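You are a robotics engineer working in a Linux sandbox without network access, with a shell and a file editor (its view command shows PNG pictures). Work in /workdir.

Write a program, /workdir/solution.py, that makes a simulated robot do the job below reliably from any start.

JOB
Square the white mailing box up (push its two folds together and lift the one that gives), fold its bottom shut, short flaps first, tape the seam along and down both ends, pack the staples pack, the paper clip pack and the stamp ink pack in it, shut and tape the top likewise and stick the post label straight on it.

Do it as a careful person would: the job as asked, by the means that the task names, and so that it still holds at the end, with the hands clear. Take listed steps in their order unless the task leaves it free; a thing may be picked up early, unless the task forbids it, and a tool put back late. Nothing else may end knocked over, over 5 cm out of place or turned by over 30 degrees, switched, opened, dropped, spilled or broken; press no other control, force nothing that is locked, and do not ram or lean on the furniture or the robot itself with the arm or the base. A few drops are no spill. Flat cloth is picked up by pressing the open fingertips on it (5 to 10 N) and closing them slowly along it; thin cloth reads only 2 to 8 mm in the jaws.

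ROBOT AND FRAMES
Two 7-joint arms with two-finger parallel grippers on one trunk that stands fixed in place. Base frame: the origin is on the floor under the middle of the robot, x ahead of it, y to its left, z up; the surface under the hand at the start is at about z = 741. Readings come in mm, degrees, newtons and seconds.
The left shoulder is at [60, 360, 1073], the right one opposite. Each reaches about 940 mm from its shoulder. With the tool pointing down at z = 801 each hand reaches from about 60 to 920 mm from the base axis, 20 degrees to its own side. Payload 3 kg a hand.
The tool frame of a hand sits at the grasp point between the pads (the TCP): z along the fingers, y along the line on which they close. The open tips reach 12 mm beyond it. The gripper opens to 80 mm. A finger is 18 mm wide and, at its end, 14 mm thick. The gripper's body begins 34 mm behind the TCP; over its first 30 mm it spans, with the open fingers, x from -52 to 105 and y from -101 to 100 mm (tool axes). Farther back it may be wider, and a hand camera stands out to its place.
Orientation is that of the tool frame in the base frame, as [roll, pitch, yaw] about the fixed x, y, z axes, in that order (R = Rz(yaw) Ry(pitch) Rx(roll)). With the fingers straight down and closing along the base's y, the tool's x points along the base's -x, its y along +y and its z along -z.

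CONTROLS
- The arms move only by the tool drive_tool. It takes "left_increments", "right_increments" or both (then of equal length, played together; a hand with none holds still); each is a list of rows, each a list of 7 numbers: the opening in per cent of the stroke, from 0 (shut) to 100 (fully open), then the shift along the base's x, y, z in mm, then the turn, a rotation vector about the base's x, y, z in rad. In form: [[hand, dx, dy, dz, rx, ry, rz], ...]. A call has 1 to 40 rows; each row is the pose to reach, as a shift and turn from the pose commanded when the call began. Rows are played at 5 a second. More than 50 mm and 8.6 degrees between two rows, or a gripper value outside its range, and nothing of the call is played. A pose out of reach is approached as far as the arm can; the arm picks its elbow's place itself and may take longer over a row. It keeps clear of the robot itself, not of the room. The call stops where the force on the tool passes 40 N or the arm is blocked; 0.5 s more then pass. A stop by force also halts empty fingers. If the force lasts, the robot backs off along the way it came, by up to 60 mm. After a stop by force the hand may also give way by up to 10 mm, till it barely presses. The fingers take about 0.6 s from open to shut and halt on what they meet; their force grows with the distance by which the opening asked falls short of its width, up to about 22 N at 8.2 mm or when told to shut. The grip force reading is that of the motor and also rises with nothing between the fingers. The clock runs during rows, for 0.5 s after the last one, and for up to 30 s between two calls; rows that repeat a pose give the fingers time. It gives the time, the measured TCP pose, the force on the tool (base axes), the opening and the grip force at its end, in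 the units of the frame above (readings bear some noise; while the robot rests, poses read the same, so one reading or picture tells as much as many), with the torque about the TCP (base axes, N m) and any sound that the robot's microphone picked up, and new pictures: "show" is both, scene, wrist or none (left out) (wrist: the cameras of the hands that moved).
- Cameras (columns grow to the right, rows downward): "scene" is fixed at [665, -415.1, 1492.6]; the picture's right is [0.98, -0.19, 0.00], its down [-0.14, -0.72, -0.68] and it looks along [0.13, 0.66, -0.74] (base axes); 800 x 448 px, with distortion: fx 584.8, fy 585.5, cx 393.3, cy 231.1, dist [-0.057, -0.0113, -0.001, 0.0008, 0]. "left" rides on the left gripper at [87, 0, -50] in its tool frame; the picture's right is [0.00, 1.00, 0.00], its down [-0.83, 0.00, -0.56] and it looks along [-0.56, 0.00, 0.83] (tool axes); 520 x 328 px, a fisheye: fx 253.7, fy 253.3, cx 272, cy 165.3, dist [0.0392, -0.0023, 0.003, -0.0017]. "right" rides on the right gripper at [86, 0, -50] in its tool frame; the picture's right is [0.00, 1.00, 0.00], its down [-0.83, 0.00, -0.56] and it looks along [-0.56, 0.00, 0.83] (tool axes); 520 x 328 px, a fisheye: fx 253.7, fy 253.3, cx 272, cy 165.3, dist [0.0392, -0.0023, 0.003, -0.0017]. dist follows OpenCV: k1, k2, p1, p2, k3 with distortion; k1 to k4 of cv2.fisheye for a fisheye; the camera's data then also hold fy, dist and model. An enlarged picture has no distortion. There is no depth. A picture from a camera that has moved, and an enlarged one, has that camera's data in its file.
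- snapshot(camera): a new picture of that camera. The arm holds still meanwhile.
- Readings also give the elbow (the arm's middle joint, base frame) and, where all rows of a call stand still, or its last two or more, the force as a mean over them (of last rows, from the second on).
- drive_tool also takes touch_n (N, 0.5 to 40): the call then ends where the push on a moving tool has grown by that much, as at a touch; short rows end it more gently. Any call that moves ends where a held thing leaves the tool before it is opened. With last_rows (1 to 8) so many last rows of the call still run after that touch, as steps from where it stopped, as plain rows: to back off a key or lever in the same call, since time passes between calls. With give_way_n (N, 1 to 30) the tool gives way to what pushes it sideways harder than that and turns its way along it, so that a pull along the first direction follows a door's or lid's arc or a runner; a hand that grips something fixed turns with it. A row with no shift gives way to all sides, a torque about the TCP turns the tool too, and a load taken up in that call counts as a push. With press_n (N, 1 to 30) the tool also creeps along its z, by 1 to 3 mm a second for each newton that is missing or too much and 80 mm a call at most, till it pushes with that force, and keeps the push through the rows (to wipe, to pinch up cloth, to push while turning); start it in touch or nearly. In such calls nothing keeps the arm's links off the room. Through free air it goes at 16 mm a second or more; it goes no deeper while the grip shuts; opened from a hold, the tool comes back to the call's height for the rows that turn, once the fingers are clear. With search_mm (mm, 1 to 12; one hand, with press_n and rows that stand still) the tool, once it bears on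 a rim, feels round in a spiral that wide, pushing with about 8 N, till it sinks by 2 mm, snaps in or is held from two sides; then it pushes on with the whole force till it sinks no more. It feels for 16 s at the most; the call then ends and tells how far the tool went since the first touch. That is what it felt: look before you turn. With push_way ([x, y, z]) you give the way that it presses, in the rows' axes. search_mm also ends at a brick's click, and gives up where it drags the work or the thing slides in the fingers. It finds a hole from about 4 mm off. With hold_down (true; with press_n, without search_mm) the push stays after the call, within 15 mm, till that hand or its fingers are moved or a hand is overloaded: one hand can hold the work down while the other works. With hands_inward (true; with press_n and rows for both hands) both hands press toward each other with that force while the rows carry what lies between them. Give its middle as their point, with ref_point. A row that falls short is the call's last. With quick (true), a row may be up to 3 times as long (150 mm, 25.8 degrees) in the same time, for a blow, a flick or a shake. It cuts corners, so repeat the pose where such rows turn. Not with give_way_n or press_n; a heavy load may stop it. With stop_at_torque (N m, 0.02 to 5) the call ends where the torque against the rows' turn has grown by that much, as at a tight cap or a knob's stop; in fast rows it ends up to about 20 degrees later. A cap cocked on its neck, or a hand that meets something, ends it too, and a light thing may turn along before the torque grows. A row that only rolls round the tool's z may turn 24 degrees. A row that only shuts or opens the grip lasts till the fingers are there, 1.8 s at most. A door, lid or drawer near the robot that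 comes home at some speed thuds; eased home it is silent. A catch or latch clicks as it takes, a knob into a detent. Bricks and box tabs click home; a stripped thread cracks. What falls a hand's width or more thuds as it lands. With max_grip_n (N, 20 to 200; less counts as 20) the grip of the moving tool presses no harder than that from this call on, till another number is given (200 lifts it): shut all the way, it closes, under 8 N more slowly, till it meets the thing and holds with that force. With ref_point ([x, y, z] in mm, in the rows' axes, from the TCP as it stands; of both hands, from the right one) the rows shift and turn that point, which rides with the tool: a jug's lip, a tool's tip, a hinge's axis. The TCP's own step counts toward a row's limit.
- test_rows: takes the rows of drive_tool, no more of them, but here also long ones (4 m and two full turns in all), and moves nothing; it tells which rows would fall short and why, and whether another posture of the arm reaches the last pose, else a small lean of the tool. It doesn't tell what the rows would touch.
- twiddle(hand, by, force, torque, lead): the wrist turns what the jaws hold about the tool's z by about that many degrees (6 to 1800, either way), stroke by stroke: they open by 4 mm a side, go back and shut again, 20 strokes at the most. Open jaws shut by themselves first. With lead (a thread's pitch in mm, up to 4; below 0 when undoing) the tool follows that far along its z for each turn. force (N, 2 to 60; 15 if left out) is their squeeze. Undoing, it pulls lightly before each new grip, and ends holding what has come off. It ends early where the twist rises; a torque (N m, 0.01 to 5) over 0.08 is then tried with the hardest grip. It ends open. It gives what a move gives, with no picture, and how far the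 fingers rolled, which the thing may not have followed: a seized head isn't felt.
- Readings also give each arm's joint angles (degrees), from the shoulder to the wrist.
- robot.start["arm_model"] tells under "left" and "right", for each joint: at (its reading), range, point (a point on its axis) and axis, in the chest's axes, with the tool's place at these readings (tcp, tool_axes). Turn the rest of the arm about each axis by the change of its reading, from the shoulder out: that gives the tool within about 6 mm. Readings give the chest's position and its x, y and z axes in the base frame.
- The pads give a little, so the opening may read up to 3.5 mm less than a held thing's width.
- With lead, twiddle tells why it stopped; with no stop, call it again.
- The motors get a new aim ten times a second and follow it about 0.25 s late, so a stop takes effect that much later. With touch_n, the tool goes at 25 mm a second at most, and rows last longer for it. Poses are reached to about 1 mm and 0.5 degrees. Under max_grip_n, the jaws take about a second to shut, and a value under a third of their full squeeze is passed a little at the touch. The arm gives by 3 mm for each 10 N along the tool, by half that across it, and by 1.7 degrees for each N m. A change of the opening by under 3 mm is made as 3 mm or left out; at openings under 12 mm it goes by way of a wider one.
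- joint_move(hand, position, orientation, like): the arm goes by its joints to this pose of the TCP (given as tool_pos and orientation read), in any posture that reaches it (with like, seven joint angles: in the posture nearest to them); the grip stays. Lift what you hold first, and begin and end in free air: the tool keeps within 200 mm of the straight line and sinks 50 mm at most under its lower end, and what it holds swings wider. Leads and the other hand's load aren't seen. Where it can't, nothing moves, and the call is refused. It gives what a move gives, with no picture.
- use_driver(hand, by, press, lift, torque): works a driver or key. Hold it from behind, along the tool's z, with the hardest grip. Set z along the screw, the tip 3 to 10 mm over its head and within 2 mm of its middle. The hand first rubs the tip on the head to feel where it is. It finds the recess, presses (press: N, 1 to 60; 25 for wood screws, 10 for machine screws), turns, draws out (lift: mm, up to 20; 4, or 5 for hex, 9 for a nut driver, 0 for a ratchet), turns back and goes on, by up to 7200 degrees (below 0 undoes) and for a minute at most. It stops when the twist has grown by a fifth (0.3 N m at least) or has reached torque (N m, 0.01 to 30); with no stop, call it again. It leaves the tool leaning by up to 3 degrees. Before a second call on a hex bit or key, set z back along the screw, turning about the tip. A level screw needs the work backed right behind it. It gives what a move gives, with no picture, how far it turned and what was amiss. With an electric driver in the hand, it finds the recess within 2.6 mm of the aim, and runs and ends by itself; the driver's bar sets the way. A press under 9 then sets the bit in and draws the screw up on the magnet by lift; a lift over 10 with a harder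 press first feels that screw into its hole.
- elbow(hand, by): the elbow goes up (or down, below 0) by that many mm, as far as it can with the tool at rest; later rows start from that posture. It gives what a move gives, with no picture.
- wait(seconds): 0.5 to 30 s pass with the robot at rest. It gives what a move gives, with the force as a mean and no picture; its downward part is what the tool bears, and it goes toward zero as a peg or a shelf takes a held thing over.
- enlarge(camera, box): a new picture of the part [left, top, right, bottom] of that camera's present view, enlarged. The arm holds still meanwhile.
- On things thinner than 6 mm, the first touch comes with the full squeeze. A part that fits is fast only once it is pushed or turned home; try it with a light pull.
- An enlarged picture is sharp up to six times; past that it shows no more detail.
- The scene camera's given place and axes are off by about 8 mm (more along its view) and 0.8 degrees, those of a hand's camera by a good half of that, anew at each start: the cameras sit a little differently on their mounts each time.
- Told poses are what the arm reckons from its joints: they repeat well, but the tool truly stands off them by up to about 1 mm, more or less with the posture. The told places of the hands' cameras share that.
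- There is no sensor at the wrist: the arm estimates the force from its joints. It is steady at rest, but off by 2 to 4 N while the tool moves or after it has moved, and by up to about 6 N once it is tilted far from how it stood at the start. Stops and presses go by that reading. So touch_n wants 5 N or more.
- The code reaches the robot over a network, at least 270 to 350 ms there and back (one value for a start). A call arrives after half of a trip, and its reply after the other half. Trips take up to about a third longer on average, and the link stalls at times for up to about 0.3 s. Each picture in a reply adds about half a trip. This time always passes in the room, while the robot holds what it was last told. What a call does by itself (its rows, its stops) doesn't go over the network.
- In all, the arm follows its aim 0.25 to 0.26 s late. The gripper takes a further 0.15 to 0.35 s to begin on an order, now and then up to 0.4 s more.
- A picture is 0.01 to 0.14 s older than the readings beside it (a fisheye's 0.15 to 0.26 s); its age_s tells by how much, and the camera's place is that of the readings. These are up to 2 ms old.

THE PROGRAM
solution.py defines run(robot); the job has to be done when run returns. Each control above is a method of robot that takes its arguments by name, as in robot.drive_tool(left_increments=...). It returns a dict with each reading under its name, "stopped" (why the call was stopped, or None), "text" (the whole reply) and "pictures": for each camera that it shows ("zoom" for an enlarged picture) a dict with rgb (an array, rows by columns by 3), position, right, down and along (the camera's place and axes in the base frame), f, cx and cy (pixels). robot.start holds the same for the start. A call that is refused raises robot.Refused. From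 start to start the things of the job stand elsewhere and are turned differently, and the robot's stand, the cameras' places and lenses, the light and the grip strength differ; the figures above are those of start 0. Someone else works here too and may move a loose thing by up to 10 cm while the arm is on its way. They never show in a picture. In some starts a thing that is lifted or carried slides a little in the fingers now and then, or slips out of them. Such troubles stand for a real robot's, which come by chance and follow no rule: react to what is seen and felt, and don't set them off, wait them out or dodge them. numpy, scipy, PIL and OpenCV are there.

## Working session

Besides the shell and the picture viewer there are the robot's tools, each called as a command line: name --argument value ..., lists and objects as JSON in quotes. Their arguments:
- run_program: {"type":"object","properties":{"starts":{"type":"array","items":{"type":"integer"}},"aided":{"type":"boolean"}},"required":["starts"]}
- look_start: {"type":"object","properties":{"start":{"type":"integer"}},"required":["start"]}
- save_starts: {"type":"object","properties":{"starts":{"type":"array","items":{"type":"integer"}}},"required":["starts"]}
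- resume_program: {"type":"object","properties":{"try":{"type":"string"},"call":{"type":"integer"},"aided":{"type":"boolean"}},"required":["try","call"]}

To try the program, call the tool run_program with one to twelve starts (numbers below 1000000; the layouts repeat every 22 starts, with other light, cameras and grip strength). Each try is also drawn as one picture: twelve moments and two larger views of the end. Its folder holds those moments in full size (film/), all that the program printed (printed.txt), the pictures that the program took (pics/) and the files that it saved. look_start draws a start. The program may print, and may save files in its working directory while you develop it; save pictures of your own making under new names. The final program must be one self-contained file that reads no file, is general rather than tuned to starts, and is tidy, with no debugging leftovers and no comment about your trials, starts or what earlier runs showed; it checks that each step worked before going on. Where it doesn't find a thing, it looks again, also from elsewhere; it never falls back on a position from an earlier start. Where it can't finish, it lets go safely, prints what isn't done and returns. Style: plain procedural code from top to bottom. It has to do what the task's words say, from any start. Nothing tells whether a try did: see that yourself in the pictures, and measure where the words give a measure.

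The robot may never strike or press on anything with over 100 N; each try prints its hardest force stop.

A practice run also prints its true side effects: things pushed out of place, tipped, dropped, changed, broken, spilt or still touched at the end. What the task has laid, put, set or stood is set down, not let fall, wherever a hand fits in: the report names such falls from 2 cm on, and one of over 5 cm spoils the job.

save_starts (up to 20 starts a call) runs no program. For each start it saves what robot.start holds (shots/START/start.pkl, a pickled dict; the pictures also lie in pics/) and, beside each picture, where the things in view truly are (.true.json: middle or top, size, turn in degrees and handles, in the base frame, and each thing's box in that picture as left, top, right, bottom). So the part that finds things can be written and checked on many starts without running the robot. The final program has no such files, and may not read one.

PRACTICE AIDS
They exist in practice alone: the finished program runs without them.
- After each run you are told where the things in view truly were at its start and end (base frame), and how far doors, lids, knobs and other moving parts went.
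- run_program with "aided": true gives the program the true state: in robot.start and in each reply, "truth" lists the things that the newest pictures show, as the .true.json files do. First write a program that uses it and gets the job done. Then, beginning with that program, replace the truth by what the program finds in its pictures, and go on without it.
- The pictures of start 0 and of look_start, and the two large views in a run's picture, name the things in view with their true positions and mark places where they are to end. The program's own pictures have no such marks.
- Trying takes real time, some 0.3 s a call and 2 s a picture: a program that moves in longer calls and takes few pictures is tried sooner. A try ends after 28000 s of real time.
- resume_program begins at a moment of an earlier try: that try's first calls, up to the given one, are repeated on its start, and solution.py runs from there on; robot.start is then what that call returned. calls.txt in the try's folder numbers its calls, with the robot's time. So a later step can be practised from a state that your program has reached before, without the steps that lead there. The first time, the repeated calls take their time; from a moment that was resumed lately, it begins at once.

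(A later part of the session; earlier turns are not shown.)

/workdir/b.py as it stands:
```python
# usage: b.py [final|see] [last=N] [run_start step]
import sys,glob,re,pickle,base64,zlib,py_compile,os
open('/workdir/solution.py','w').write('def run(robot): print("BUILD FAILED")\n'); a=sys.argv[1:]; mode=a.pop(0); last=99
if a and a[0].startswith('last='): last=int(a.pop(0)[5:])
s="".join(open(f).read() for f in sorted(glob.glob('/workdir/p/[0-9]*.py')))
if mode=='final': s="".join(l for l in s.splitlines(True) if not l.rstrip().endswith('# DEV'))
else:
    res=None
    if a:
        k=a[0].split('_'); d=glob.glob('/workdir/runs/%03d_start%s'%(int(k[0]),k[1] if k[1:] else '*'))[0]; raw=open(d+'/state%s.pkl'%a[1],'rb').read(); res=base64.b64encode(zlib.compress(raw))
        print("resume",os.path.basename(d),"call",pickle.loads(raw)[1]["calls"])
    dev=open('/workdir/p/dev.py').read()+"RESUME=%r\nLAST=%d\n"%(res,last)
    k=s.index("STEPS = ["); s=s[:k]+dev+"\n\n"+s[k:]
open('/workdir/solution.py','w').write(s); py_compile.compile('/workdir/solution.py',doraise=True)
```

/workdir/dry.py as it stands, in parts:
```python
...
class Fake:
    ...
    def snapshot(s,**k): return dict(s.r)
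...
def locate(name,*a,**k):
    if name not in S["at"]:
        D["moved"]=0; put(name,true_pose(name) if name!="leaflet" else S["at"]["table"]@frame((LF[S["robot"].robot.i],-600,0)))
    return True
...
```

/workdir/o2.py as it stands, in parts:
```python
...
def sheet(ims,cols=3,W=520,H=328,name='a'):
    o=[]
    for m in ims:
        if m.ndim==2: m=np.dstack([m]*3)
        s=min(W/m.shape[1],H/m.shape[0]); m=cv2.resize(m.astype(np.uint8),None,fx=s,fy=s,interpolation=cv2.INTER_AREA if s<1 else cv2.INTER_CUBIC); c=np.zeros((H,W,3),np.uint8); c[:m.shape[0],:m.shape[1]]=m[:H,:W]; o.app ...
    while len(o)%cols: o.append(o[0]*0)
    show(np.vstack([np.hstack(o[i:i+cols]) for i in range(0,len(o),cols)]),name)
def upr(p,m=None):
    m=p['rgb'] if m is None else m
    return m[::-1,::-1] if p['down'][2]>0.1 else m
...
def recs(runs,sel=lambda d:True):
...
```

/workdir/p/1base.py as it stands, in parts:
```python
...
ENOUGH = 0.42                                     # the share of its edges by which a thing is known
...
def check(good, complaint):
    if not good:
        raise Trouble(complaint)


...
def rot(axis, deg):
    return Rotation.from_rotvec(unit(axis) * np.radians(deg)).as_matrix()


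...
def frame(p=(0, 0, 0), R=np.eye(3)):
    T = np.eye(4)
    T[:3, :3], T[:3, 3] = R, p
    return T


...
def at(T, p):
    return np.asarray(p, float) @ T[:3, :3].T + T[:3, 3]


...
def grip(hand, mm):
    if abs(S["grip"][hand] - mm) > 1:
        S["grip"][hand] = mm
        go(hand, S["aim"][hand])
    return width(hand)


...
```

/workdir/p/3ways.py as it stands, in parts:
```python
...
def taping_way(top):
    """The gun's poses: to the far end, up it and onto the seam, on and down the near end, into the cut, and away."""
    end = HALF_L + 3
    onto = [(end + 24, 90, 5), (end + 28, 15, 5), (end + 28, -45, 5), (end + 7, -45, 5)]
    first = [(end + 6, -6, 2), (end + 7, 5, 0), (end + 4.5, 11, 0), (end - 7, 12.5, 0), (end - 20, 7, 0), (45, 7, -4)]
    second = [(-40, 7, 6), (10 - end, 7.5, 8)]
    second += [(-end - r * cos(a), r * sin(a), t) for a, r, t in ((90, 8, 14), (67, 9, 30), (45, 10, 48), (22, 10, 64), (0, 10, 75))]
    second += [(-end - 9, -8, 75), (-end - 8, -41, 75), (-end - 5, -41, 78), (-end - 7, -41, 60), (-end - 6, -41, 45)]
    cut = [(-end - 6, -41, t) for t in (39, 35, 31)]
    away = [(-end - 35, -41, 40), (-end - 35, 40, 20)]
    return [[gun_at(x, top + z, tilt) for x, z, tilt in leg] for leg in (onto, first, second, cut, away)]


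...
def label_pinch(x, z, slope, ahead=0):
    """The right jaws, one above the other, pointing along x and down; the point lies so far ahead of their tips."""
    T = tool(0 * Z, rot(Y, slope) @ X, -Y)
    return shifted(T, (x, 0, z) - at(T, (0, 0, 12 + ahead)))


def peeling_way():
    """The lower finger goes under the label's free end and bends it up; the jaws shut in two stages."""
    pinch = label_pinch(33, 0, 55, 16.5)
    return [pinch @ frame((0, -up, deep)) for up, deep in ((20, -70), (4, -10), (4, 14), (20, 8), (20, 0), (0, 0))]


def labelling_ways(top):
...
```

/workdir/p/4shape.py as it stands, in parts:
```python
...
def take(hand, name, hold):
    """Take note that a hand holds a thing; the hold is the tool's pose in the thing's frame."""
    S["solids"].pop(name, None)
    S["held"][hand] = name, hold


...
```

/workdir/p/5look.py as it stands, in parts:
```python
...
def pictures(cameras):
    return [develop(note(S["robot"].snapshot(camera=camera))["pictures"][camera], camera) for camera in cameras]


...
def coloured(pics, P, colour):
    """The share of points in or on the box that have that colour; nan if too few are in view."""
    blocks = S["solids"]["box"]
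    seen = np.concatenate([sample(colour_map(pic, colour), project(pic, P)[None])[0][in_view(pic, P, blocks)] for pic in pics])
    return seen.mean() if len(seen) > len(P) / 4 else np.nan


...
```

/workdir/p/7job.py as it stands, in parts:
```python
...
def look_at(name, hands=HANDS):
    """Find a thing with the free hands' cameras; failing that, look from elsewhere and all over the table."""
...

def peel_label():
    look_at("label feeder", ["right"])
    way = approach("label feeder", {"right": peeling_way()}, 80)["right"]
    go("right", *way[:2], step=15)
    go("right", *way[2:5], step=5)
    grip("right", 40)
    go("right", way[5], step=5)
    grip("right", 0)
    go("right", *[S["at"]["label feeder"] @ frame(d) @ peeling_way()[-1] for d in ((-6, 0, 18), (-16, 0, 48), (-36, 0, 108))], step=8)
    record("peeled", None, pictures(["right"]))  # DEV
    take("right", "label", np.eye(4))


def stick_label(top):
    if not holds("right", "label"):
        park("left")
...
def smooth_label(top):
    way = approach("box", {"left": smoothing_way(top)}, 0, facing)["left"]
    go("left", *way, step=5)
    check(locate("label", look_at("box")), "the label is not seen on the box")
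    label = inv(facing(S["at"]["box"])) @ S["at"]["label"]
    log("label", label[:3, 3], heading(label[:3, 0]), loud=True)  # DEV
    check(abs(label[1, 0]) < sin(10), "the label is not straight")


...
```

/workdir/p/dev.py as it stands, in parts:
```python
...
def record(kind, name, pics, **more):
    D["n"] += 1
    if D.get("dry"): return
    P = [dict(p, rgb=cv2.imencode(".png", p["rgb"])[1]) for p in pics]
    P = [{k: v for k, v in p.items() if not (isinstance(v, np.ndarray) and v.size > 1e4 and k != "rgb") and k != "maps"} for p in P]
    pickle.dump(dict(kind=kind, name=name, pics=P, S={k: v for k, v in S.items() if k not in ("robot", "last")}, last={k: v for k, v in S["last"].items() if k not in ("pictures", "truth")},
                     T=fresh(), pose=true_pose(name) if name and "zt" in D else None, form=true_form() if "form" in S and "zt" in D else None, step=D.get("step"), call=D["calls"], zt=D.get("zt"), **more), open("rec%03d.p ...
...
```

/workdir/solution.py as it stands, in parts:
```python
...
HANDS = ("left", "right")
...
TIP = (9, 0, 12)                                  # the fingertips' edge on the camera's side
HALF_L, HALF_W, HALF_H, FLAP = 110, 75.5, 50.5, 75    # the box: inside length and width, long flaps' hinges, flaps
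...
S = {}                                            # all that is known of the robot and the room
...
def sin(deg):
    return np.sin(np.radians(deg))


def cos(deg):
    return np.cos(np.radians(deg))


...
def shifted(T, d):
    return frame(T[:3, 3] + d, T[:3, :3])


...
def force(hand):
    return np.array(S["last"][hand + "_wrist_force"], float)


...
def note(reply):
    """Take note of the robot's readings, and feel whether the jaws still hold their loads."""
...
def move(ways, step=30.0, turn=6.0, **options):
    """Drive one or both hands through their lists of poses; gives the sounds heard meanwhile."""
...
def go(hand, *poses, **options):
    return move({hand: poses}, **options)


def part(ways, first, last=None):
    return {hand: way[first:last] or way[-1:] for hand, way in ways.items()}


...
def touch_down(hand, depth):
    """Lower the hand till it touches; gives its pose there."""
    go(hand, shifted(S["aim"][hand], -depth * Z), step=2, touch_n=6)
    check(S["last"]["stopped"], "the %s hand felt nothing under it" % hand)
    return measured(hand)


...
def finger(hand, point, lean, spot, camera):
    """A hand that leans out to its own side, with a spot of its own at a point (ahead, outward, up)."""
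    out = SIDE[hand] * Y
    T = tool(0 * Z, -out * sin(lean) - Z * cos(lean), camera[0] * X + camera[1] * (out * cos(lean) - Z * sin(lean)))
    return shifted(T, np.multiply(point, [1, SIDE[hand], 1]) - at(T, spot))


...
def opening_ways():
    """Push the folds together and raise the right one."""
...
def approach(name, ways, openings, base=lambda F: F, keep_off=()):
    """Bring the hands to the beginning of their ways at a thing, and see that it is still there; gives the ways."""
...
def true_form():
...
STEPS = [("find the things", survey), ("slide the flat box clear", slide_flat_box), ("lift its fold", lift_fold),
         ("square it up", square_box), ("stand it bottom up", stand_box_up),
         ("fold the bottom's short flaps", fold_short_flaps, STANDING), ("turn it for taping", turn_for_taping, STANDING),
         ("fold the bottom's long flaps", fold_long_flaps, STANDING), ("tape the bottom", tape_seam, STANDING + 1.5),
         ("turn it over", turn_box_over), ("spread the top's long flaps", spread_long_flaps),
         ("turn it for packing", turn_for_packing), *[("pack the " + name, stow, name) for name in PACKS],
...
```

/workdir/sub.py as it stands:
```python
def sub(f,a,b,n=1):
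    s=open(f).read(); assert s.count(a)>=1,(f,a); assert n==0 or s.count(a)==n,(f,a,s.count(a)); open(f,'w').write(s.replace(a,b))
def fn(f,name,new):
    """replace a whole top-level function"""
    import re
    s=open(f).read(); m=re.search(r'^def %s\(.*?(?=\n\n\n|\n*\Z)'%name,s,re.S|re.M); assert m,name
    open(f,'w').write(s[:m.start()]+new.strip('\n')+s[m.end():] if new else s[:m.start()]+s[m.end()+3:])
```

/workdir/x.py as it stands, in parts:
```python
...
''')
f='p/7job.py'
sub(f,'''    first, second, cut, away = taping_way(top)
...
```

```bash
cd /workdir && cat > exp/g1.py <<'EOF'

def lift_fold():
    ways = approach("box", opening_ways(), 50)
    move({hand: [shifted(ways[hand][1], 18 * Z)] for hand in HANDS})
    felt = [touch_down(hand, 30)[2, 3] - 12 - S["at"]["table"][2, 3] for hand in HANDS]
    F = S["at"]["box"]
    def L(push, lean, h): return F @ finger("left", (0, HALF_L - push, h + felt[0]), lean, (-9, 0, 12), (0, 1))
    def R(a, push, lean, h): return F @ finger("right", (0, HALF_L + 150 * cos(a) - push, h + felt[1] + 150 * (sin(a) - sin(2))), lean, TIP, (0, -1))
    def angle():
        note(S["robot"].snapshot(camera="right")); return true_form()["shear"]
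    for lL, hL, lR, hR in GEO:
        out = "%s:" % ((lL, hL, lR, hR),)
        move({"left": [L(-6, lL, hL + 3), L(-6, lL, hL)], "right": [R(2, -6, lR, hR + 3), R(2, -6, lR, hR)]}, step=10)
        for push in (4, 7, 10, 13, 16):
            move({"left": [L(push, lL, hL)] * 2, "right": [R(2, push, lR, hR), R(6, push, lR, hR)]}, step=5)
            f = force("right") @ F[:3, 1]; a = angle()
            out += " %d F%.0f a%.1f|" % (push, -f, a)
            move({"left": [L(push, lL, hL), L(-6, lL, hL)], "right": [R(2, push, lR, hR), R(2, -6, lR, hR)]}, step=5)
            if a > 4: break
        a = angle(); out += " rest %.1f" % a
        if a > 2.1:
            go("right", R(2, -6, 0, 40), R(2, 60, 0, 40), R(2, 60, 0, 7), R(2, 60, 0, 40), R(2, -6, 0, 40), step=10); out += " reset %.1f" % angle()
        print(out)
GEO = [(0, 1, 0, 1), (0, 2, 0, 7), (6, 2.5, 6, 7), (6, 2.5, 20, 7.5), (6, 2.5, 0, 1), (0, 1, 20, 7.5), (6, 3.5, 20, 9), (3, 1.5, 10, 5.5), (3, 1.5, 10, 8)]
STEPS[2] = ("lift", lift_fold)
EOF
python3 b.py see last=2 65_12 2 && cat exp/g1.py >> solution.py && python3 -m py_compile solution.py
```

```text
resume 065_start12 call 68
```

resume_program --try "065_start12" --call 68 --aided true

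```text
start 12: the program ran to its end; ended at 308 s after 123 calls; force stops 0; side effects: ct box back is still touched; picture: runs/066_start12/film.png
truly, at the start (base frame, mm): white mailing box middle [730.0, 11.0, 750.0], turned -87.0 degrees; staples pack middle [768.0, 323.0, 773.0], turned -83.0 degrees; white mailing box inside top [685.0, 9.0, 826.0], turned -87.0 degrees; paper clip pack middle [858.0, 327.0, 771.0], turned -93.0 degrees; stamp ink pack middle [818.0, 230.0, 774.0], turned 1.0 degrees; post label middle [856.0, -315.0, 823.0], turned -91.0 degrees; white mailing box back bottom flap middle [650.0, -144.0, 759.0], turned to 0.0 degrees (shut 90.0, open 0.0); white mailing box right bottom flap middle [656.0, -178.0, 752.0], turned to -0.0 degrees (shut 90.0, open 0.0); order board middle [815.0, 285.0, 752.0], turned -87.0 degrees; white mailing box back wall middle [738.0, -138.0, 759.0], turned to 178.0 degrees (shut 90.0, open 0.0); white mailing box right wall middle [740.0, -174.0, 752.0], turned to 2.0 degrees (shut 90.0, open 0.0); red tape gun middle [665.0, -378.0, 777.0], turned -70.0 degrees; white mailing box left bottom flap middle [643.0, 41.0, 756.0], turned to 0.0 degrees (shut 90.0, open 0.0); white mailing box front bottom flap middle [641.0, 6.0, 750.0], turned to 0.0 degrees (shut 90.0, open 0.0); white mailing box left wall middle [728.0, 46.0, 756.0], turned to 2.0 degrees (shut 90.0, open 0.0); white mailing box right top flap middle [825.0, -169.0, 752.0], turned to -0.0 degrees (shut 90.0, open 0.0)
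truly, at the end (base frame, mm): white mailing box middle [675.0, 8.0, 753.0], turned -98.0 degrees; staples pack middle [768.0, 323.0, 773.0], turned -83.0 degrees; white mailing box inside top [630.0, 12.0, 830.0], turned -98.0 degrees; paper clip pack middle [858.0, 327.0, 771.0], turned -93.0 degrees; stamp ink pack middle [818.0, 230.0, 774.0], turned 1.0 degrees; post label middle [856.0, -315.0, 823.0], turned -91.0 degrees; white mailing box right wall middle [649.0, -175.0, 750.0], turned to 2.0 degrees (shut 90.0, open 0.0); white mailing box back wall middle [654.0, -140.0, 757.0], turned to 178.0 degrees (shut 90.0, open 0.0); white mailing box right bottom flap middle [565.0, -163.0, 750.0], turned to 0.0 degrees (shut 90.0, open 0.0); white mailing box right top flap middle [733.0, -187.0, 750.0], turned to 0.0 degrees (shut 90.0, open 0.0); white mailing box back bottom flap middle [566.0, -128.0, 757.0], turned to 0.4 degrees (shut 90.0, open 0.0); white mailing box back top flap middle [742.0, -153.0, 757.0], turned to 0.0 degrees (shut 90.0, open 0.0); white mailing box left wall middle [680.0, 43.0, 761.0], turned to 2.0 degrees (shut 90.0, open 0.0); white mailing box left bottom flap middle [595.0, 55.0, 761.0], turned to 0.3 degrees (shut 90.0, open 0.0); white mailing box front bottom flap middle [587.0, 21.0, 753.0], turned to 0.0 degrees (shut 90.0, open 0.0); order board middle [815.0, 285.0, 752.0], turned -87.0 degrees
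truly, parts that move: white mailing box back bottom flap turns from 90 (shut) to 0 (open) degrees: 0 at the start, 0 to 0.5 on the way, 0.4 at the end; white mailing box right bottom flap turns from 90 (shut) to 0 (open) degrees: -0 at the start, -0.1 to -0 on the way, 0 at the end; white mailing box back wall turns from 90 (shut) to 0 (open) degrees: 178 at the start, 174.2 to 178 on the way, 178 at the end; white mailing box right wall turns from 90 (shut) to 0 (open) degrees: 2 at the start, 2 to 5.8 on the way, 2 at the end; white mailing box left bottom flap turns from 90 (shut) to 0 (open) degrees: 0 at the start, 0 to 0.3 on the way, 0.3 at the end; white mailing box front bottom flap turns from 90 (shut) to 0 (open) degrees: 0 at the start, 0 to 0 on the way, 0 at the end; white mailing box left wall turns from 90 (shut) to 0 (open) degrees: 2 at the start, 2 to 5.8 on the way, 2 at the end; white mailing box right top flap turns from 90 (shut) to 0 (open) degrees: -0 at the start, -0 to -0 on the way, 0 at the end
(0, 1, 0, 1): 4 F8 a2.0| 7 F13 a2.0| 10 F18 a2.0| 13 F23 a5.8| rest 2.0
(0, 2, 0, 7): 4 F7 a2.0| 7 F13 a5.4| rest 2.0
(6, 2.5, 6, 7): 4 F7 a2.0| 7 F12 a4.1| rest 2.0
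(6, 2.5, 20, 7.5): 4 F8 a2.0| 7 F13 a5.5| rest 2.0
(6, 2.5, 0, 1): 4 F6 a2.0| 7 F14 a2.0| 10 F18 a2.0| 13 F23 a5.7| rest 2.0
(0, 1, 20, 7.5): 4 F7 a2.0| 7 F12 a5.3| rest 2.0
(6, 3.5, 20, 9): 4 F1 a2.0| 7 F2 a2.0| 10 F1 a2.0| 13 F1 a2.0| 16 F1 a2.0| rest 2.0
(3, 1.5, 10, 5.5): 4 F1 a2.0| 7 F1 a2.0| 10 F2 a2.0| 13 F2 a2.0| 16 F0 a2.0| rest 2.0
(3, 1.5, 10, 8): 4 F1 a2.0| 7 F2 a2.0| 10 F1 a2.0| 13 F1 a2.0| 16 F1 a2.0| rest 2.0
end: step 2 calls 191 clock 308 real 200
```

```bash
cd /workdir && cat sub.py; python3 - <<'EOF'
exec(open('/workdir/sub.py').read())
fn('p/3ways.py','opening_ways','''def opening_ways():
    """Push the folds together and raise the right one, with the fingertips level with its crease: lower down they lock it."""
    def near(push, lean=0, up=1):
        return finger("left", (0, HALF_L - push + 18 * cos(lean), up), lean, TIP, (0, 1))

    def far(angle, push, up=1.3):
        return finger("right", (0, HALF_L + 150 * cos(angle) - push, up + 150 * sin(angle) - angle / 40), 0, TIP, (0, -1))

    stages = ((2, -10, 0), (2, 14.5, 0), (6, 14.5, 0), (12, 11, 0), (20, 7, 0), (30, 5, 0), (40, 4, 0), (50, 3, 6), (60, 2, 14),
              (72, 1, 24), (60, 1, 14), (50, 0, 6), (40, 0, 0), (30, -1, 0), (22, -4, 0), (20, -15, 0))
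    return {"left": [near(-10, 0, 80)] + [near(push, lean) for angle, push, lean in stages] + [near(-15, 0, 120)],
            "right": [far(2, -10, 80)] + [far(angle, push) for angle, push, lean in stages] + [far(20, -25, 100)]}
''')
EOF
cat > exp/g2.py <<'EOF'

def lift_fold():
    ways = approach("box", opening_ways(), 50)
    move({hand: [shifted(ways[hand][1], 18 * Z)] for hand in HANDS})
    felt = [touch_down(hand, 36)[2, 3] - 12 - S["at"]["table"][2, 3] for hand in HANDS]
    F = S["at"]["box"]; felt[1] += 1.2
    ways = {hand: [shifted(T, up * Z) for T in ways[hand]] for hand, up in zip(HANDS, felt)}
    for k in range(1, 18):
        move(part(ways, k, k + 1), step=5); note(S["robot"].snapshot(camera="right"))
        print(k, force("right") @ F[:3, :3], true_form()["shear"], end="|")
STEPS[2] = ("lift", lift_fold)
EOF
python3 b.py see last=2 65_12 2 && cat exp/g2.py >> solution.py && python3 -m py_compile solution.py
```

```text
def sub(f,a,b,n=1):
    s=open(f).read(); assert s.count(a)>=1,(f,a); assert n==0 or s.count(a)==n,(f,a,s.count(a)); open(f,'w').write(s.replace(a,b))
def fn(f,name,new):
    """replace a whole top-level function"""
    import re
    s=open(f).read(); m=re.search(r'^def %s\(.*?(?=\n\n\n|\n*\Z)'%name,s,re.S|re.M); assert m,name
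    open(f,'w').write(s[:m.start()]+new.strip('\n')+s[m.end():] if new else s[:m.start()]+s[m.end()+3:])
resume 065_start12 call 68
```

resume_program --try "065_start12" --call 68 --aided true

```text
start 12: the program ran to its end; ended at 191 s after 46 calls; force stops 0; side effects: none; picture: runs/067_start12/film.png
truly, at the start (base frame, mm): white mailing box middle [730.0, 11.0, 750.0], turned -87.0 degrees; staples pack middle [768.0, 323.0, 773.0], turned -83.0 degrees; white mailing box inside top [685.0, 9.0, 826.0], turned -87.0 degrees; paper clip pack middle [858.0, 327.0, 771.0], turned -93.0 degrees; stamp ink pack middle [818.0, 230.0, 774.0], turned 1.0 degrees; post label middle [856.0, -315.0, 823.0], turned -91.0 degrees; white mailing box back bottom flap middle [650.0, -144.0, 759.0], turned to 0.0 degrees (shut 90.0, open 0.0); white mailing box right bottom flap middle [656.0, -178.0, 752.0], turned to -0.0 degrees (shut 90.0, open 0.0); order board middle [815.0, 285.0, 752.0], turned -87.0 degrees; white mailing box back wall middle [738.0, -138.0, 759.0], turned to 178.0 degrees (shut 90.0, open 0.0); white mailing box right wall middle [740.0, -174.0, 752.0], turned to 2.0 degrees (shut 90.0, open 0.0); red tape gun middle [665.0, -378.0, 777.0], turned -70.0 degrees; white mailing box left bottom flap middle [643.0, 41.0, 756.0], turned to 0.0 degrees (shut 90.0, open 0.0); white mailing box front bottom flap middle [641.0, 6.0, 750.0], turned to 0.0 degrees (shut 90.0, open 0.0); white mailing box left wall middle [728.0, 46.0, 756.0], turned to 2.0 degrees (shut 90.0, open 0.0); white mailing box right top flap middle [825.0, -169.0, 752.0], turned to -0.0 degrees (shut 90.0, open 0.0)
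truly, at the end (base frame, mm): white mailing box middle [655.0, 59.0, 750.0], turned -95.0 degrees; staples pack middle [768.0, 323.0, 773.0], turned -83.0 degrees; white mailing box inside top [610.0, 63.0, 826.0], turned -95.0 degrees; paper clip pack middle [858.0, 327.0, 771.0], turned -93.0 degrees; stamp ink pack middle [818.0, 230.0, 774.0], turned 1.0 degrees; post label middle [856.0, -315.0, 823.0], turned -91.0 degrees; white mailing box left wall middle [658.0, 102.0, 785.0], turned to 25.3 degrees (shut 90.0, open 0.0); white mailing box left bottom flap middle [573.0, 109.0, 785.0], turned to 0.3 degrees (shut 90.0, open 0.0); white mailing box left top flap middle [743.0, 96.0, 785.0], turned to 0.0 degrees (shut 90.0, open 0.0); white mailing box right wall middle [641.0, -119.0, 782.0], turned to 25.3 degrees (shut 90.0, open 0.0); white mailing box back wall middle [644.0, -76.0, 818.0], turned to 154.7 degrees (shut 90.0, open 0.0); white mailing box right bottom flap middle [556.0, -112.0, 782.0], turned to -0.1 degrees (shut 90.0, open 0.0); white mailing box right top flap middle [725.0, -125.0, 782.0], turned to -0.0 degrees (shut 90.0, open 0.0); white mailing box back bottom flap middle [555.0, -69.0, 817.0], turned to 0.5 degrees (shut 90.0, open 0.0); white mailing box back top flap middle [732.0, -83.0, 818.0], turned to 0.0 degrees (shut 90.0, open 0.0); white mailing box front bottom flap middle [566.0, 66.0, 750.0], turned to 0.0 degrees (shut 90.0, open 0.0)
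truly, parts that move: white mailing box back bottom flap turns from 90 (shut) to 0 (open) degrees: 0 at the start, 0 to 0.5 on the way, 0.5 at the end; white mailing box right bottom flap turns from 90 (shut) to 0 (open) degrees: -0 at the start, -0.1 to -0 on the way, -0.1 at the end; white mailing box back wall turns from 90 (shut) to 0 (open) degrees: 178 at the start, 106.5 to 178 on the way, 154.7 at the end; white mailing box right wall turns from 90 (shut) to 0 (open) degrees: 2 at the start, 2 to 73.5 on the way, 25.3 at the end; white mailing box left bottom flap turns from 90 (shut) to 0 (open) degrees: 0 at the start, 0 to 0.3 on the way, 0.3 at the end; white mailing box front bottom flap turns from 90 (shut) to 0 (open) degrees: 0 at the start, 0 to 0 on the way, 0 at the end; white mailing box left wall turns from 90 (shut) to 0 (open) degrees: 2 at the start, 2 to 73.5 on the way, 25.3 at the end; white mailing box right top flap turns from 90 (shut) to 0 (open) degrees: -0 at the start, -0 to -0 on the way, -0 at the end
1 [ 0.8 -0.5 -0.5] 2.0|2 [ -0.7 -27.1   4.5] 2.0|3 [  0.2 -25.5   1.2] 5.599999999999994|4 [  0.7 -21.3   2.4] 11.5|5 [ -0.3 -14.3   1.9] 19.69999999999999|6 [ -0.4 -10.7   2.4] 29.80000000000001|7 [-0.1 -9.5  4.6] 39.80000000000001|8 [ 0.8 -8.9  5. ] 50.19999999999999|9 [-0.7 -6.1  5.6] 60.900000000000006|10 [ 0.  -4.3  4.8] 73.5|11 [-0.2 -4.   4.1] 60.8|12 [ 0.9 -3.3  2.9] 49.400000000000006|13 [ 0.4 -2.7  2.7] 39.30000000000001|14 [ 0.5 -1.1  0.3] 28.80000000000001|15 [ 1.6 -0.6  0.2] 25.30000000000001|16 [ 1.4 -1.1 -0.2] 25.30000000000001|17 [-0.2 -0.7 -0.9] 25.30000000000001|end: step 2 calls 114 clock 190 real 70
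```

```bash
cd /workdir && python3 - <<'EOF'
exec(open('/workdir/sub.py').read())
sub('p/7job.py','felt = [touch_down(hand, 30)','felt = [touch_down(hand, 36)')
sub('p/3ways.py','((90, 8, 14), (67, 9, 30), (45, 10, 48), (22, 10, 64), (0, 10, 75))]','((90, 8, 14), (67, 10, 30), (45, 13, 48), (22, 15, 64), (0, 16, 75))]')
sub('p/3ways.py','[(-end - 9, -8, 75), (-end - 8, -41, 75),','[(-end - 15, -12, 75), (-end - 9, -15, 75), (-end - 8, -41, 75),')
EOF
sed -n '/== 19/,$p' runs/065_start15/log.txt | grep -v 'travel\|route' | cut -c1-200; grep -h "label" runs/06[35]*/log.txt | grep -v "==\|all label" | cut -c1-130;  python3 - <<'EOF'
exec(open('/workdir/o2.py').read())
ims=[]
for d,p in recs(['65','63'],lambda d:d['kind']=='peeled'):
    print(d['id'],d['call'],d['last']['right_gripper_width'],d['last']['right_finger_force']); ims+=[q['rgb'] for q in p]
for d,p in recs(['65_15'],lambda d:d['name']=='label'):
    ims+=[upr(q) for q in p]
sheet(ims,3,420,265)
EOF
```

```text
660  == 19 stick the label on call 660 clock 1354 real 1327 cpu 114
665    locate label feeder rec 73 0.84 moved [-0.6 -1.   0.1] err [ 0.1 -0.6 -0.2 -0.2]
669    check label feeder rec 74 0.82 moved [1.2 0.5 0.2] err [ 1.4 -0.1 -0.2  0. ]
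682    check box rec 76 0.66 moved [1.6 0.3 0. ] err [ 1.6  0.  -0.2 -0.2] [88. 90. 90. 90. 90.] [ 0. -0. -2. -0. -3.]
693  == 20 press the label down call 693 clock 1422 real 1371 cpu 117
701    check box rec 77 0.53 moved [ 0.6 -0.5  0. ] err [ 0.6 -0.8 -0.2 -0.2] [88. 90. 90. 90. 90.] [-0. -0. -2. -0. -3.]
712    locate box rec 78 0.61 moved [ 0.3  0.1 -0. ] err [ 0.3 -0.2 -0.2 -0.3] [88. 90. 90. 90. 90.] [-0. -0. -2. -0. -3.]
712 !!   locate label rec 79 0.43 moved [10.6  7.5  0. ] err [-288.8  302.9   29.8   20.8]
712 !! label [ 10.3  49.4 105. ] 0.031843704587207776
653    locate label feeder rec 75 0.86 moved [-0.3  0.4 -0.1] err [-0.7  0.3  0.5  0.2]
657    check label feeder rec 76 0.79 moved [ 1.8 -0.6  0.2] err [ 1.1 -0.4  0.5  0.4]
698    locate label rec 81 0.64 moved [-1.4  0.4 -0.1] err [-0.8  0.3  0.5 -0.2]
698 !! label [ -1.4  42.6 105. ] -0.04118569221569652
657    locate label feeder rec 74 0.86 moved [ 0.2 -1.7  0.1] err [-0.2 -0.1  0.6  0.6]
661    check label feeder rec 75 0.81 moved [ 1.7  0.5 -0. ] err [1.5 0.4 0.6 0.6]
705    locate label rec 80 0.62 moved [ 4.3  1.8 -0.1] err [-1.   1.3  0.6 -0.1]
705 !! label [  4.4  43.1 105. ] 0.011886633336496127
858    locate label feeder rec 95 0.82 moved [ 1.3  1.3 -0.6] err [ 0.6  0.7 -0.4 -0.6]
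861    check label feeder rec 96 0.83 moved [-0.1  1.2  0.3] err [ 0.5  1.9 -0.4 -0.3]
903    locate label rec 101 0.64 moved [ 3.2 -0.4 -0.1] err [-1.4  1.8 -0.4  0.2]
903 !! label [  3.2  41.3 105. ] 0.04835546390385694
724    locate label feeder rec 80 0.84 moved [ 0.4 -0.3 -0.2] err [-1.1  0.   0.4 -0.3]
728    check label feeder rec 81 0.82 moved [1.2 0.9 0.1] err [ 0.1  0.9  0.4 -0.3]
769    locate label rec 86 0.58 moved [ 4.1 -0.3 -0.1] err [-1.4  0.6  0.4  0.2]
769 !! label [  4.3  41.4 105. ] -0.0023602702333922624
630    locate label feeder rec 73 0.85 moved [ 0.5 -1.5 -0.4] err [-0.3 -0.5 -0.5  0.4]
634    check label feeder rec 74 0.77 moved [-0.  -3.   0.6] err [-0.3 -3.5 -0.5  0.9]
678 !!   locate label rec 79 0.59 moved [ 2.5 -1.1  0.2] err [-0.5 -4.1 -0.5 -0.6]
678 !! label [  3.   41.4 105. ] 0.25987424084839744
665    locate label feeder rec 73 0.84 moved [-0.6 -1.   0.1] err [ 0.1 -0.6 -0.2 -0.2]
669    check label feeder rec 74 0.82 moved [1.2 0.5 0.2] err [ 1.4 -0.1 -0.2  0. ]
712 !!   locate label rec 79 0.43 moved [10.6  7.5  0. ] err [-288.8  302.9   29.8   20.8]
712 !! label [ 10.3  49.4 105. ] 0.031843704587207776
620    locate label feeder rec 71 0.82 moved [ 1.1  1.6 -0.6] err [-0.2  1.1 -0.3 -0.7]
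623    check label feeder rec 72 0.83 moved [0.5 0.5 0.4] err [ 0.3  1.6 -0.3 -0.3]
664    locate label rec 77 0.63 moved [ 0.6  1.5 -0. ] err [-1.4  1.5 -1.3  0.2]
664 !! label [  0.5  43.5 105. ] 0.0051416242569151055
65_10 82 735 0.3 36.0
65_14 75 641 0.4 31.2
65_15 75 676 0.0 15.8
65_8 73 630 0.3 23.8
63_2 77 664 0.3 34.2
63_5 76 668 0.2 33.1
63_8 97 868 0.3 24.1
```

View /workdir/v/a.png

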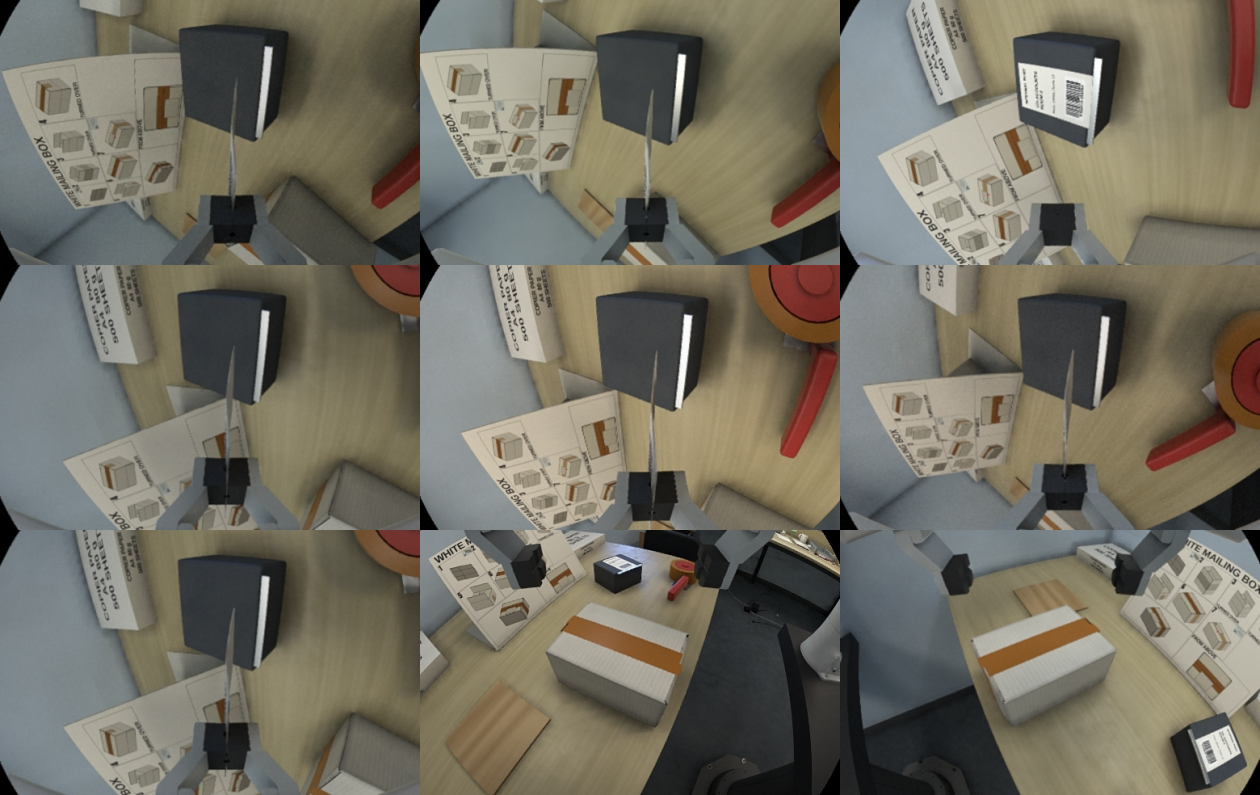

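```bash
cd /workdir && python3 - <<'EOF'
exec(open('/workdir/sub.py').read())
fn('p/3ways.py','peeling_way','''def peeling_way():
    """The open jaws' lower finger goes under the label's free end and bends it up along its arc."""
    pinch = label_pinch(0, 0, 55, -14) @ frame(-40 * Y)
    under = shifted(pinch, -12 * Z)
    return [under @ frame((0, -16, -85)), under @ frame(-28 * Z), under] + [shifted(pinch, 33 * (X - rot(Y, a) @ X)) for a in (0, 16, 32)]
''')
fn('p/7job.py','peel_label','''def peel_label():
    look_at("label feeder", ["right"])
    way = approach("label feeder", {"right": peeling_way()}, 80)["right"]
    go("right", *way[:2], step=15)
    go("right", *way[2:], step=4)
    for opening in (80, 54, 27):
        go("right", way[-1] @ frame((40 - opening / 2) * Y), step=4)
        grip("right", opening - 27)
    F = S["at"]["label feeder"]
    go("right", *[shifted(S["aim"]["right"], F[:3, :3] @ (-up / 3, 0, up)) for up in (18, 48, 108)], step=8)
    pics = pictures(["right"])
    record("peeled", None, pics)  # DEV
    check(not coloured(pics, at(F, list(product(range(40, 100, 4), range(-24, 25, 8), [0]))), "dark") < 0.6, "the label is still on its feeder")
    take("right", "label", np.eye(4))
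''')
sub('p/7job.py','check(locate("label", look_at("box")), ','check(locate("label", look_at("box"), enough=1.2 * ENOUGH), ')
exec(open('/workdir/o2.py').read())
for d,p in recs(['65','63'],lambda d:d['kind']=='peeled'):
    print(d['id'],'%.2f'%coloured(p,at(S['at']['label feeder'], list(product(range(40, 100, 4), range(-24, 25, 8), [0]))), "dark"),end='|')
print([at(T,(0,40,12)) for T in peeling_way()], at(peeling_way()[-1]@frame(26.5*Y),(0,0,12)))
ims=[]
for d,p in recs(['65_0'],lambda d:d['step']==13):
    if len(ims)<12 and d['kind'] in('fail','locate','check'): ims+=[upr(p[0])]; print(d['id'],d['kind'],d['name'],end='|')
sheet(ims,4,340,215)
EOF
sed -n '/== 13/,$p' runs/065_start0/log.txt | grep -v 'travel\|route\|File\|^    \|^$' | cut -c1-170 | head -40
```

```text
65_10 82 0.95|65_14 75 0.95|65_15 75 0.00|65_8 73 0.94|63_2 77 0.97|63_5 76 0.91|63_8 97 0.92|[array([-27.6,   0. ,  55.3]), array([-8. ,  0. , -0.5]), array([  8. ,   0. , -23.5]), array([  8. ,   0. , -11.5]), array([ 9.3,  0. , -2.4]), array([13.,  0.,  6.])] [24.1  0.  13.8]
65_0 47 locate paper clip pack|65_0 48 check paper clip pack|65_0 50 fail None|65_0 51 locate box|65_0 52 check box|65_0 54 locate paper clip pack|65_0 55 locate paper clip pack|65_0 56 check paper clip pack|65_0 57 locate paper clip pack|65_0 58 check paper clip pack|65_0 59 locate paper clip pack|65_0 60 check paper clip pack|422  == 13 pack the paper clip pack call 422 clock 838 real 840 cpu 78
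429    locate paper clip pack rec 47 0.69 moved [-1.1  0.7 -1.1] err [-0.5 -1.6 -0.8 -0.4]
429  hold 0 [  16.   14.   12.  -31.  -33.  -35.   14.   12.   10.  -56.  -58.  -59.   11.    9.    8. -226. -228. -229.    8.    6.    5. -119. -121. -122.]
433    check paper clip pack rec 48 0.71 moved [0.5 0.1 0.4] err [-0.1 -1.5 -0.8 -0.1]
435  paper clip pack L [718.1 564.2 774.3] F[3.3 0.5 3. ] w65.0 
436    held paper clip pack rec 49 0.80 [ 1.3 -2.  -0. ]
438 !!   ! 438 joint_move heard: thud | stopped (left hand): the held thing left the tool; the commanded pose is now the measured one
<run_path>.Trouble: the paper clip pack has slipped out of the jaws
438  at call 438 L [673.9 454.7 967.4] F[ 2.1 -3.1  1.9] w59.5 R [ 558.4 -179.2 1061.9] F[-0.3 -1.8  0.9] w80.0 heard: thud | stopped (left hand): the held thing left the
441  babof=90 fbof=90 lbof=90 batf=-63 ftf=-64 baw=92 lw=88
449    locate box rec 51 0.73 moved [ 0.2 -0.2 -0. ] err [-1.2  0.1 -0.5  0.2] [ 87. -64.  -0. -64.   0.] [-0.  0. -0. -1.  0.]
453    check box rec 52 0.57 moved [0.4 0.9 0.3] err [-0.8  0.9 -0.5  0.5] [ 88. -65.   0. -61.   0.] [ 0. -1.  0.  1.  0.]
454 !! paper clip pack share 0.000
459 !!   locate paper clip pack rec 54 0.71 moved [ 42.1  33.6 -65. ] err [ 32.2   5.4 -36.8  88.6]
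462 !!   locate paper clip pack rec 55 0.56 moved [ -0.4  -1.6 -85.6] err [ 30.6   5.8 -36.8   3. ]
462  hold 0 [  16.   14.   10.   -3.   -5.   -7.   13.   11.    7.  -34.  -36.  -38.   11.    9.    5.  -57.  -59.  -60.    8.    6.    2. -211. -213. -215.]
466    check paper clip pack rec 56 0.53 moved [-64.2 -31.1   3.4] err [-27.1 -23.7 -32.8   8.5]
470 !!   locate paper clip pack rec 57 0.47 moved [-18.3  -8.4  -6. ] err [ 14.9  -4.  -36.8  -5. ]
474    check paper clip pack rec 58 0.54 moved [-26.4 -15.4   5.1] err [-12.7 -17.1 -36.8   0.1]
478 !!   locate paper clip pack rec 59 0.59 moved [20.   1.1  2.6] err [ 34.9  -4.7 -36.8  -2.4]
482    check paper clip pack rec 60 0.52 moved [-59.7  20.1   3.6] err [-23.8  17.9 -36.8   1.2]
486 !!   locate paper clip pack rec 61 0.66 moved [-15.1   8.3 -89.7] err [ 20.2   4.2 -36.8  87.9]
489    check paper clip pack rec 62 0.58 moved [-13.9 -33.3 -87. ] err [-12.5  19.3 -36.8   0.8]
492 !!   locate paper clip pack rec 63 0.60 moved [ 0.1 -0.9 -2.5] err [ 19.3   4.1 -36.8  85.4]
<run_path>.Trouble: the paper clip pack does not stay in its place
492  at call 492 L [637.2 467.4 962.6] F[ 0.  -0.4  0. ] w79.5 R [ 565.2   50.  1072.6] F[ 1.3 -1.4  0.3] w80.0 taken
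495  fbof=90 lbof=90 rbof=90 batf=-63 ftf=-64 baw=92 lw=88 rw=88
500    locate box rec 65 0.73 moved [-0.2  0.1 -0. ] err [-1.3  0.1 -0.5  0.2] [ 87. -64.  -0. -64.   0.] [ 0. -0. -0. -1.  0.]
504    check box rec 66 0.56 moved [0.2 1.1 0.3] err [-1.1  1.2 -0.5  0.5] [ 88. -65.   1. -61.   0.] [ 0. -2.  1.  2.  0.]
505 !! paper clip pack share 0.000
510 !!   locate paper clip pack rec 68 0.62 moved [-0.1  4.5 -0.3] err [ 23.8   3.8 -36.8  85.1]
510  hold 0 [  7.   5.   4.  -1.  -3.  -7.   4.   2.   1.  -9. -11. -15.   2.  -0.  -1. -17. -19. -23.  -1.  -3.  -4. -25. -27. -31.]
513    check paper clip pack rec 69 0.57 moved [ 22.9 -35.3 -85.3] err [-13.3 -16.  -36.8  -0.2]
516 !!   locate paper clip pack rec 70 0.63 moved [-0.  -4.9  0.1] err [ 18.9   4.3 -36.8  85.2]
519    check paper clip pack rec 71 0.54 moved [ 23.4 -28.2 -85.7] err [-11.2 -16.6 -36.8  -0.5]
521 !!   ! 521 drive_tool stopped in row 1 (left hand): the force on the tool passed its limit at 48 N (the readings are from after the stop); the commanded pose is now t
<run_path>.Trouble: stopped in row 1 (left hand): the force on the tool passed its limit at 48 N (the readings are from after the stop); the commanded pose is now the mea
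521  at call 521 L [709.5 497.6 788.4] F[ 2.5 -2.8 -1.9] w59.8 R [ 565.2   50.  1072.5] F[ 0.5  0.9 -0.5] w80.0 stopped in row 1 (left hand): the force on the tool passed
524  fbof=90 lbof=90 batf=-63 ftf=-64 baw=92 lw=88 rw=88
532    locate box rec 73 0.73 moved [ 0.1 -0.1 -0. ] err [-1.2  0.1 -0.5  0.2] [ 87. -64.  -0. -64.   0.] [ 0. -0. -0. -1.  0.]
```

View /workdir/v/a.png

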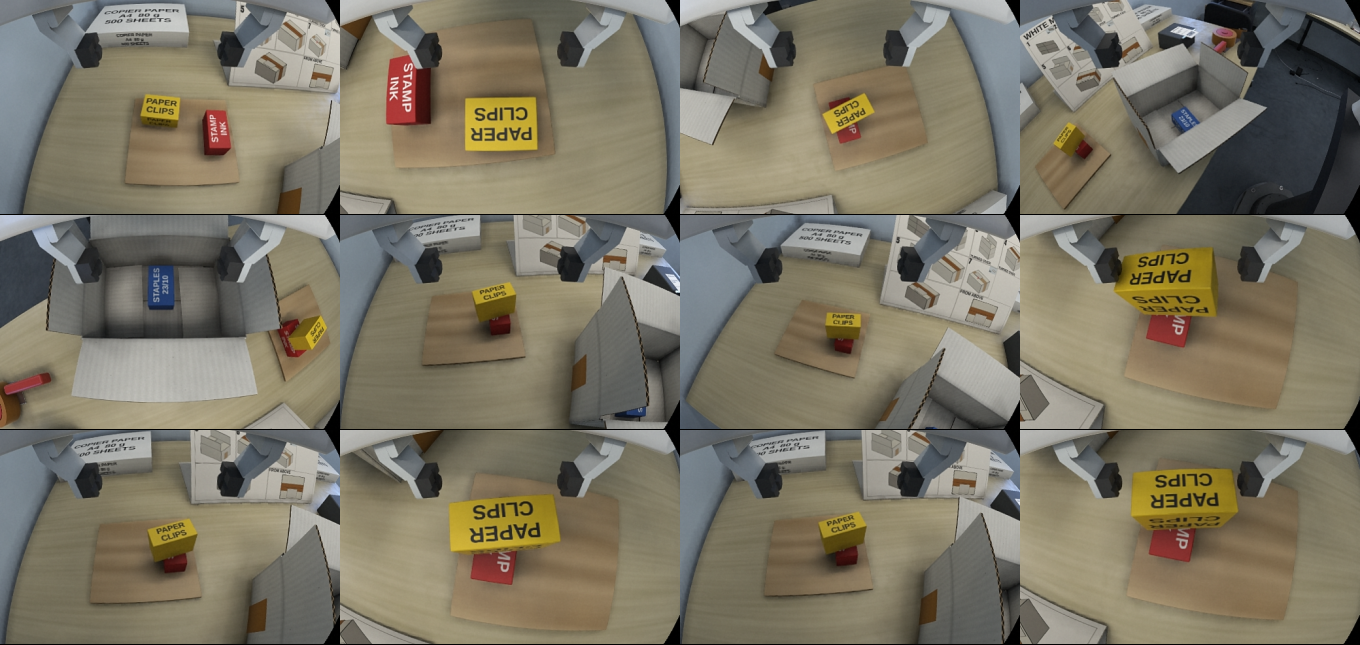

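```bash
cd /workdir; for r in runs/0{59,61,62,63,64,65}_*; do n=$(cat $r/log.txt $r/printed.txt 2>/dev/null | grep "  ! \| ! " | grep -c "left the tool"); g=$(cat $r/log.txt 2>/dev/null | grep -c "check tape gun"); p=$(cat $r/log.txt 2>/dev/null | grep -c "pack L "); echo -n "$(basename $r) slips $n gun $g packs $p | "; done; echo; grep -B2 -h "  ! .*left the tool" runs/06*/log.txt | cut -c1-110
```

```text
059_start0 slips 0 gun 0 packs 0 | 059_start13 slips 0 gun 0 packs 0 | 059_start4 slips 0 gun 0 packs 0 | 059_start7 slips 0 gun 0 packs 0 | 061_start0 slips 2 gun 2 packs 0 | 061_start7 slips 0 gun 1 packs 0 | 062_start0 slips 0 gun 1 packs 0 | 062_start4 slips 0 gun 2 packs 3 | 062_start7 slips 2 gun 1 packs 0 | 063_start0 slips 1 gun 4 packs 0 | 063_start1 slips 0 gun 4 packs 0 | 063_start11 slips 2 gun 4 packs 0 | 063_start2 slips 0 gun 2 packs 3 | 063_start3 slips 0 gun 4 packs 0 | 063_start5 slips 0 gun 2 packs 3 | 063_start6 slips 1 gun 4 packs 0 | 063_start8 slips 0 gun 5 packs 3 | 064_start0 slips 0 gun 2 packs 0 | 065_start0 slips 1 gun 1 packs 2 | 065_start10 slips 0 gun 3 packs 3 | 065_start12 slips 0 gun 0 packs 0 | 065_start14 slips 0 gun 2 packs 3 | 065_start15 slips 0 gun 2 packs 3 | 065_start16 slips 0 gun 2 packs 0 | 065_start17 slips 0 gun 1 packs 0 | 065_start8 slips 0 gun 2 packs 3 | 
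220 travel right [ 33.8  41.7 -20.2  90.4  17.2  51.   85.4] room 34
224   check tape gun rec 28 0.54 moved [-2.4  3.   0. ] err [-3.  -0.1 -0.5 -0. ]
227   ! 227 drive_tool stopped in row 7 (right hand): the held thing left the tool; the commanded pose is now 
--
283 travel right [-57.2  16.2  13.5 124.   63.1  95.9  37.7] room 35
283 route right free 18 ends 18
288   ! 288 joint_move stopped (right hand): the held thing left the tool; the commanded pose is now the measu
--
306  travel right [ 33.7  42.2 -20.3  89.6  17.4  51.3  85.3] room 34
309    check tape gun rec 36 0.76 moved [ 0.1  0.  -0.1] err [-0.6  0.1 -0.5 -0.1]
312 !!   ! 312 drive_tool stopped in row 17 (right hand): the held thing left the tool; the commanded pose is 
--
281  travel right [-54.7  20.   29.5 111.5  46.1  82.5  49.9] room 35
281  route right free 29 ends 29
287 !!   ! 287 drive_tool stopped in row 10 (right hand): the held thing left the tool; the commanded pose is 
--
428  travel right [-28.6  52.4  57.6  71.1  54.7  56.9  70.9] room 18
428  route right free 43 ends 45
429 !!   ! 429 joint_move heard: thud | stopped (right hand): the held thing left the tool; the commanded pose
--
220  travel right [ -0.2  15.3  -5.4 134.1   2.8  30.7  84.5] room 34
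223    check tape gun rec 28 0.70 moved [-0.7 -0.6 -0.2] err [-1.7 -0.6 -0.1 -0.4]
226 !!   ! 226 drive_tool stopped in row 6 (right hand): the held thing left the tool; the commanded pose is n
--
437  travel left [  23.5    7.9   -8.3  136.6  -10.7   10.  -163.1] room 14
437  route left free 50 ends 57
438 !!   ! 438 joint_move heard: thud | stopped (left hand): the held thing left the tool; the commanded pose 
```

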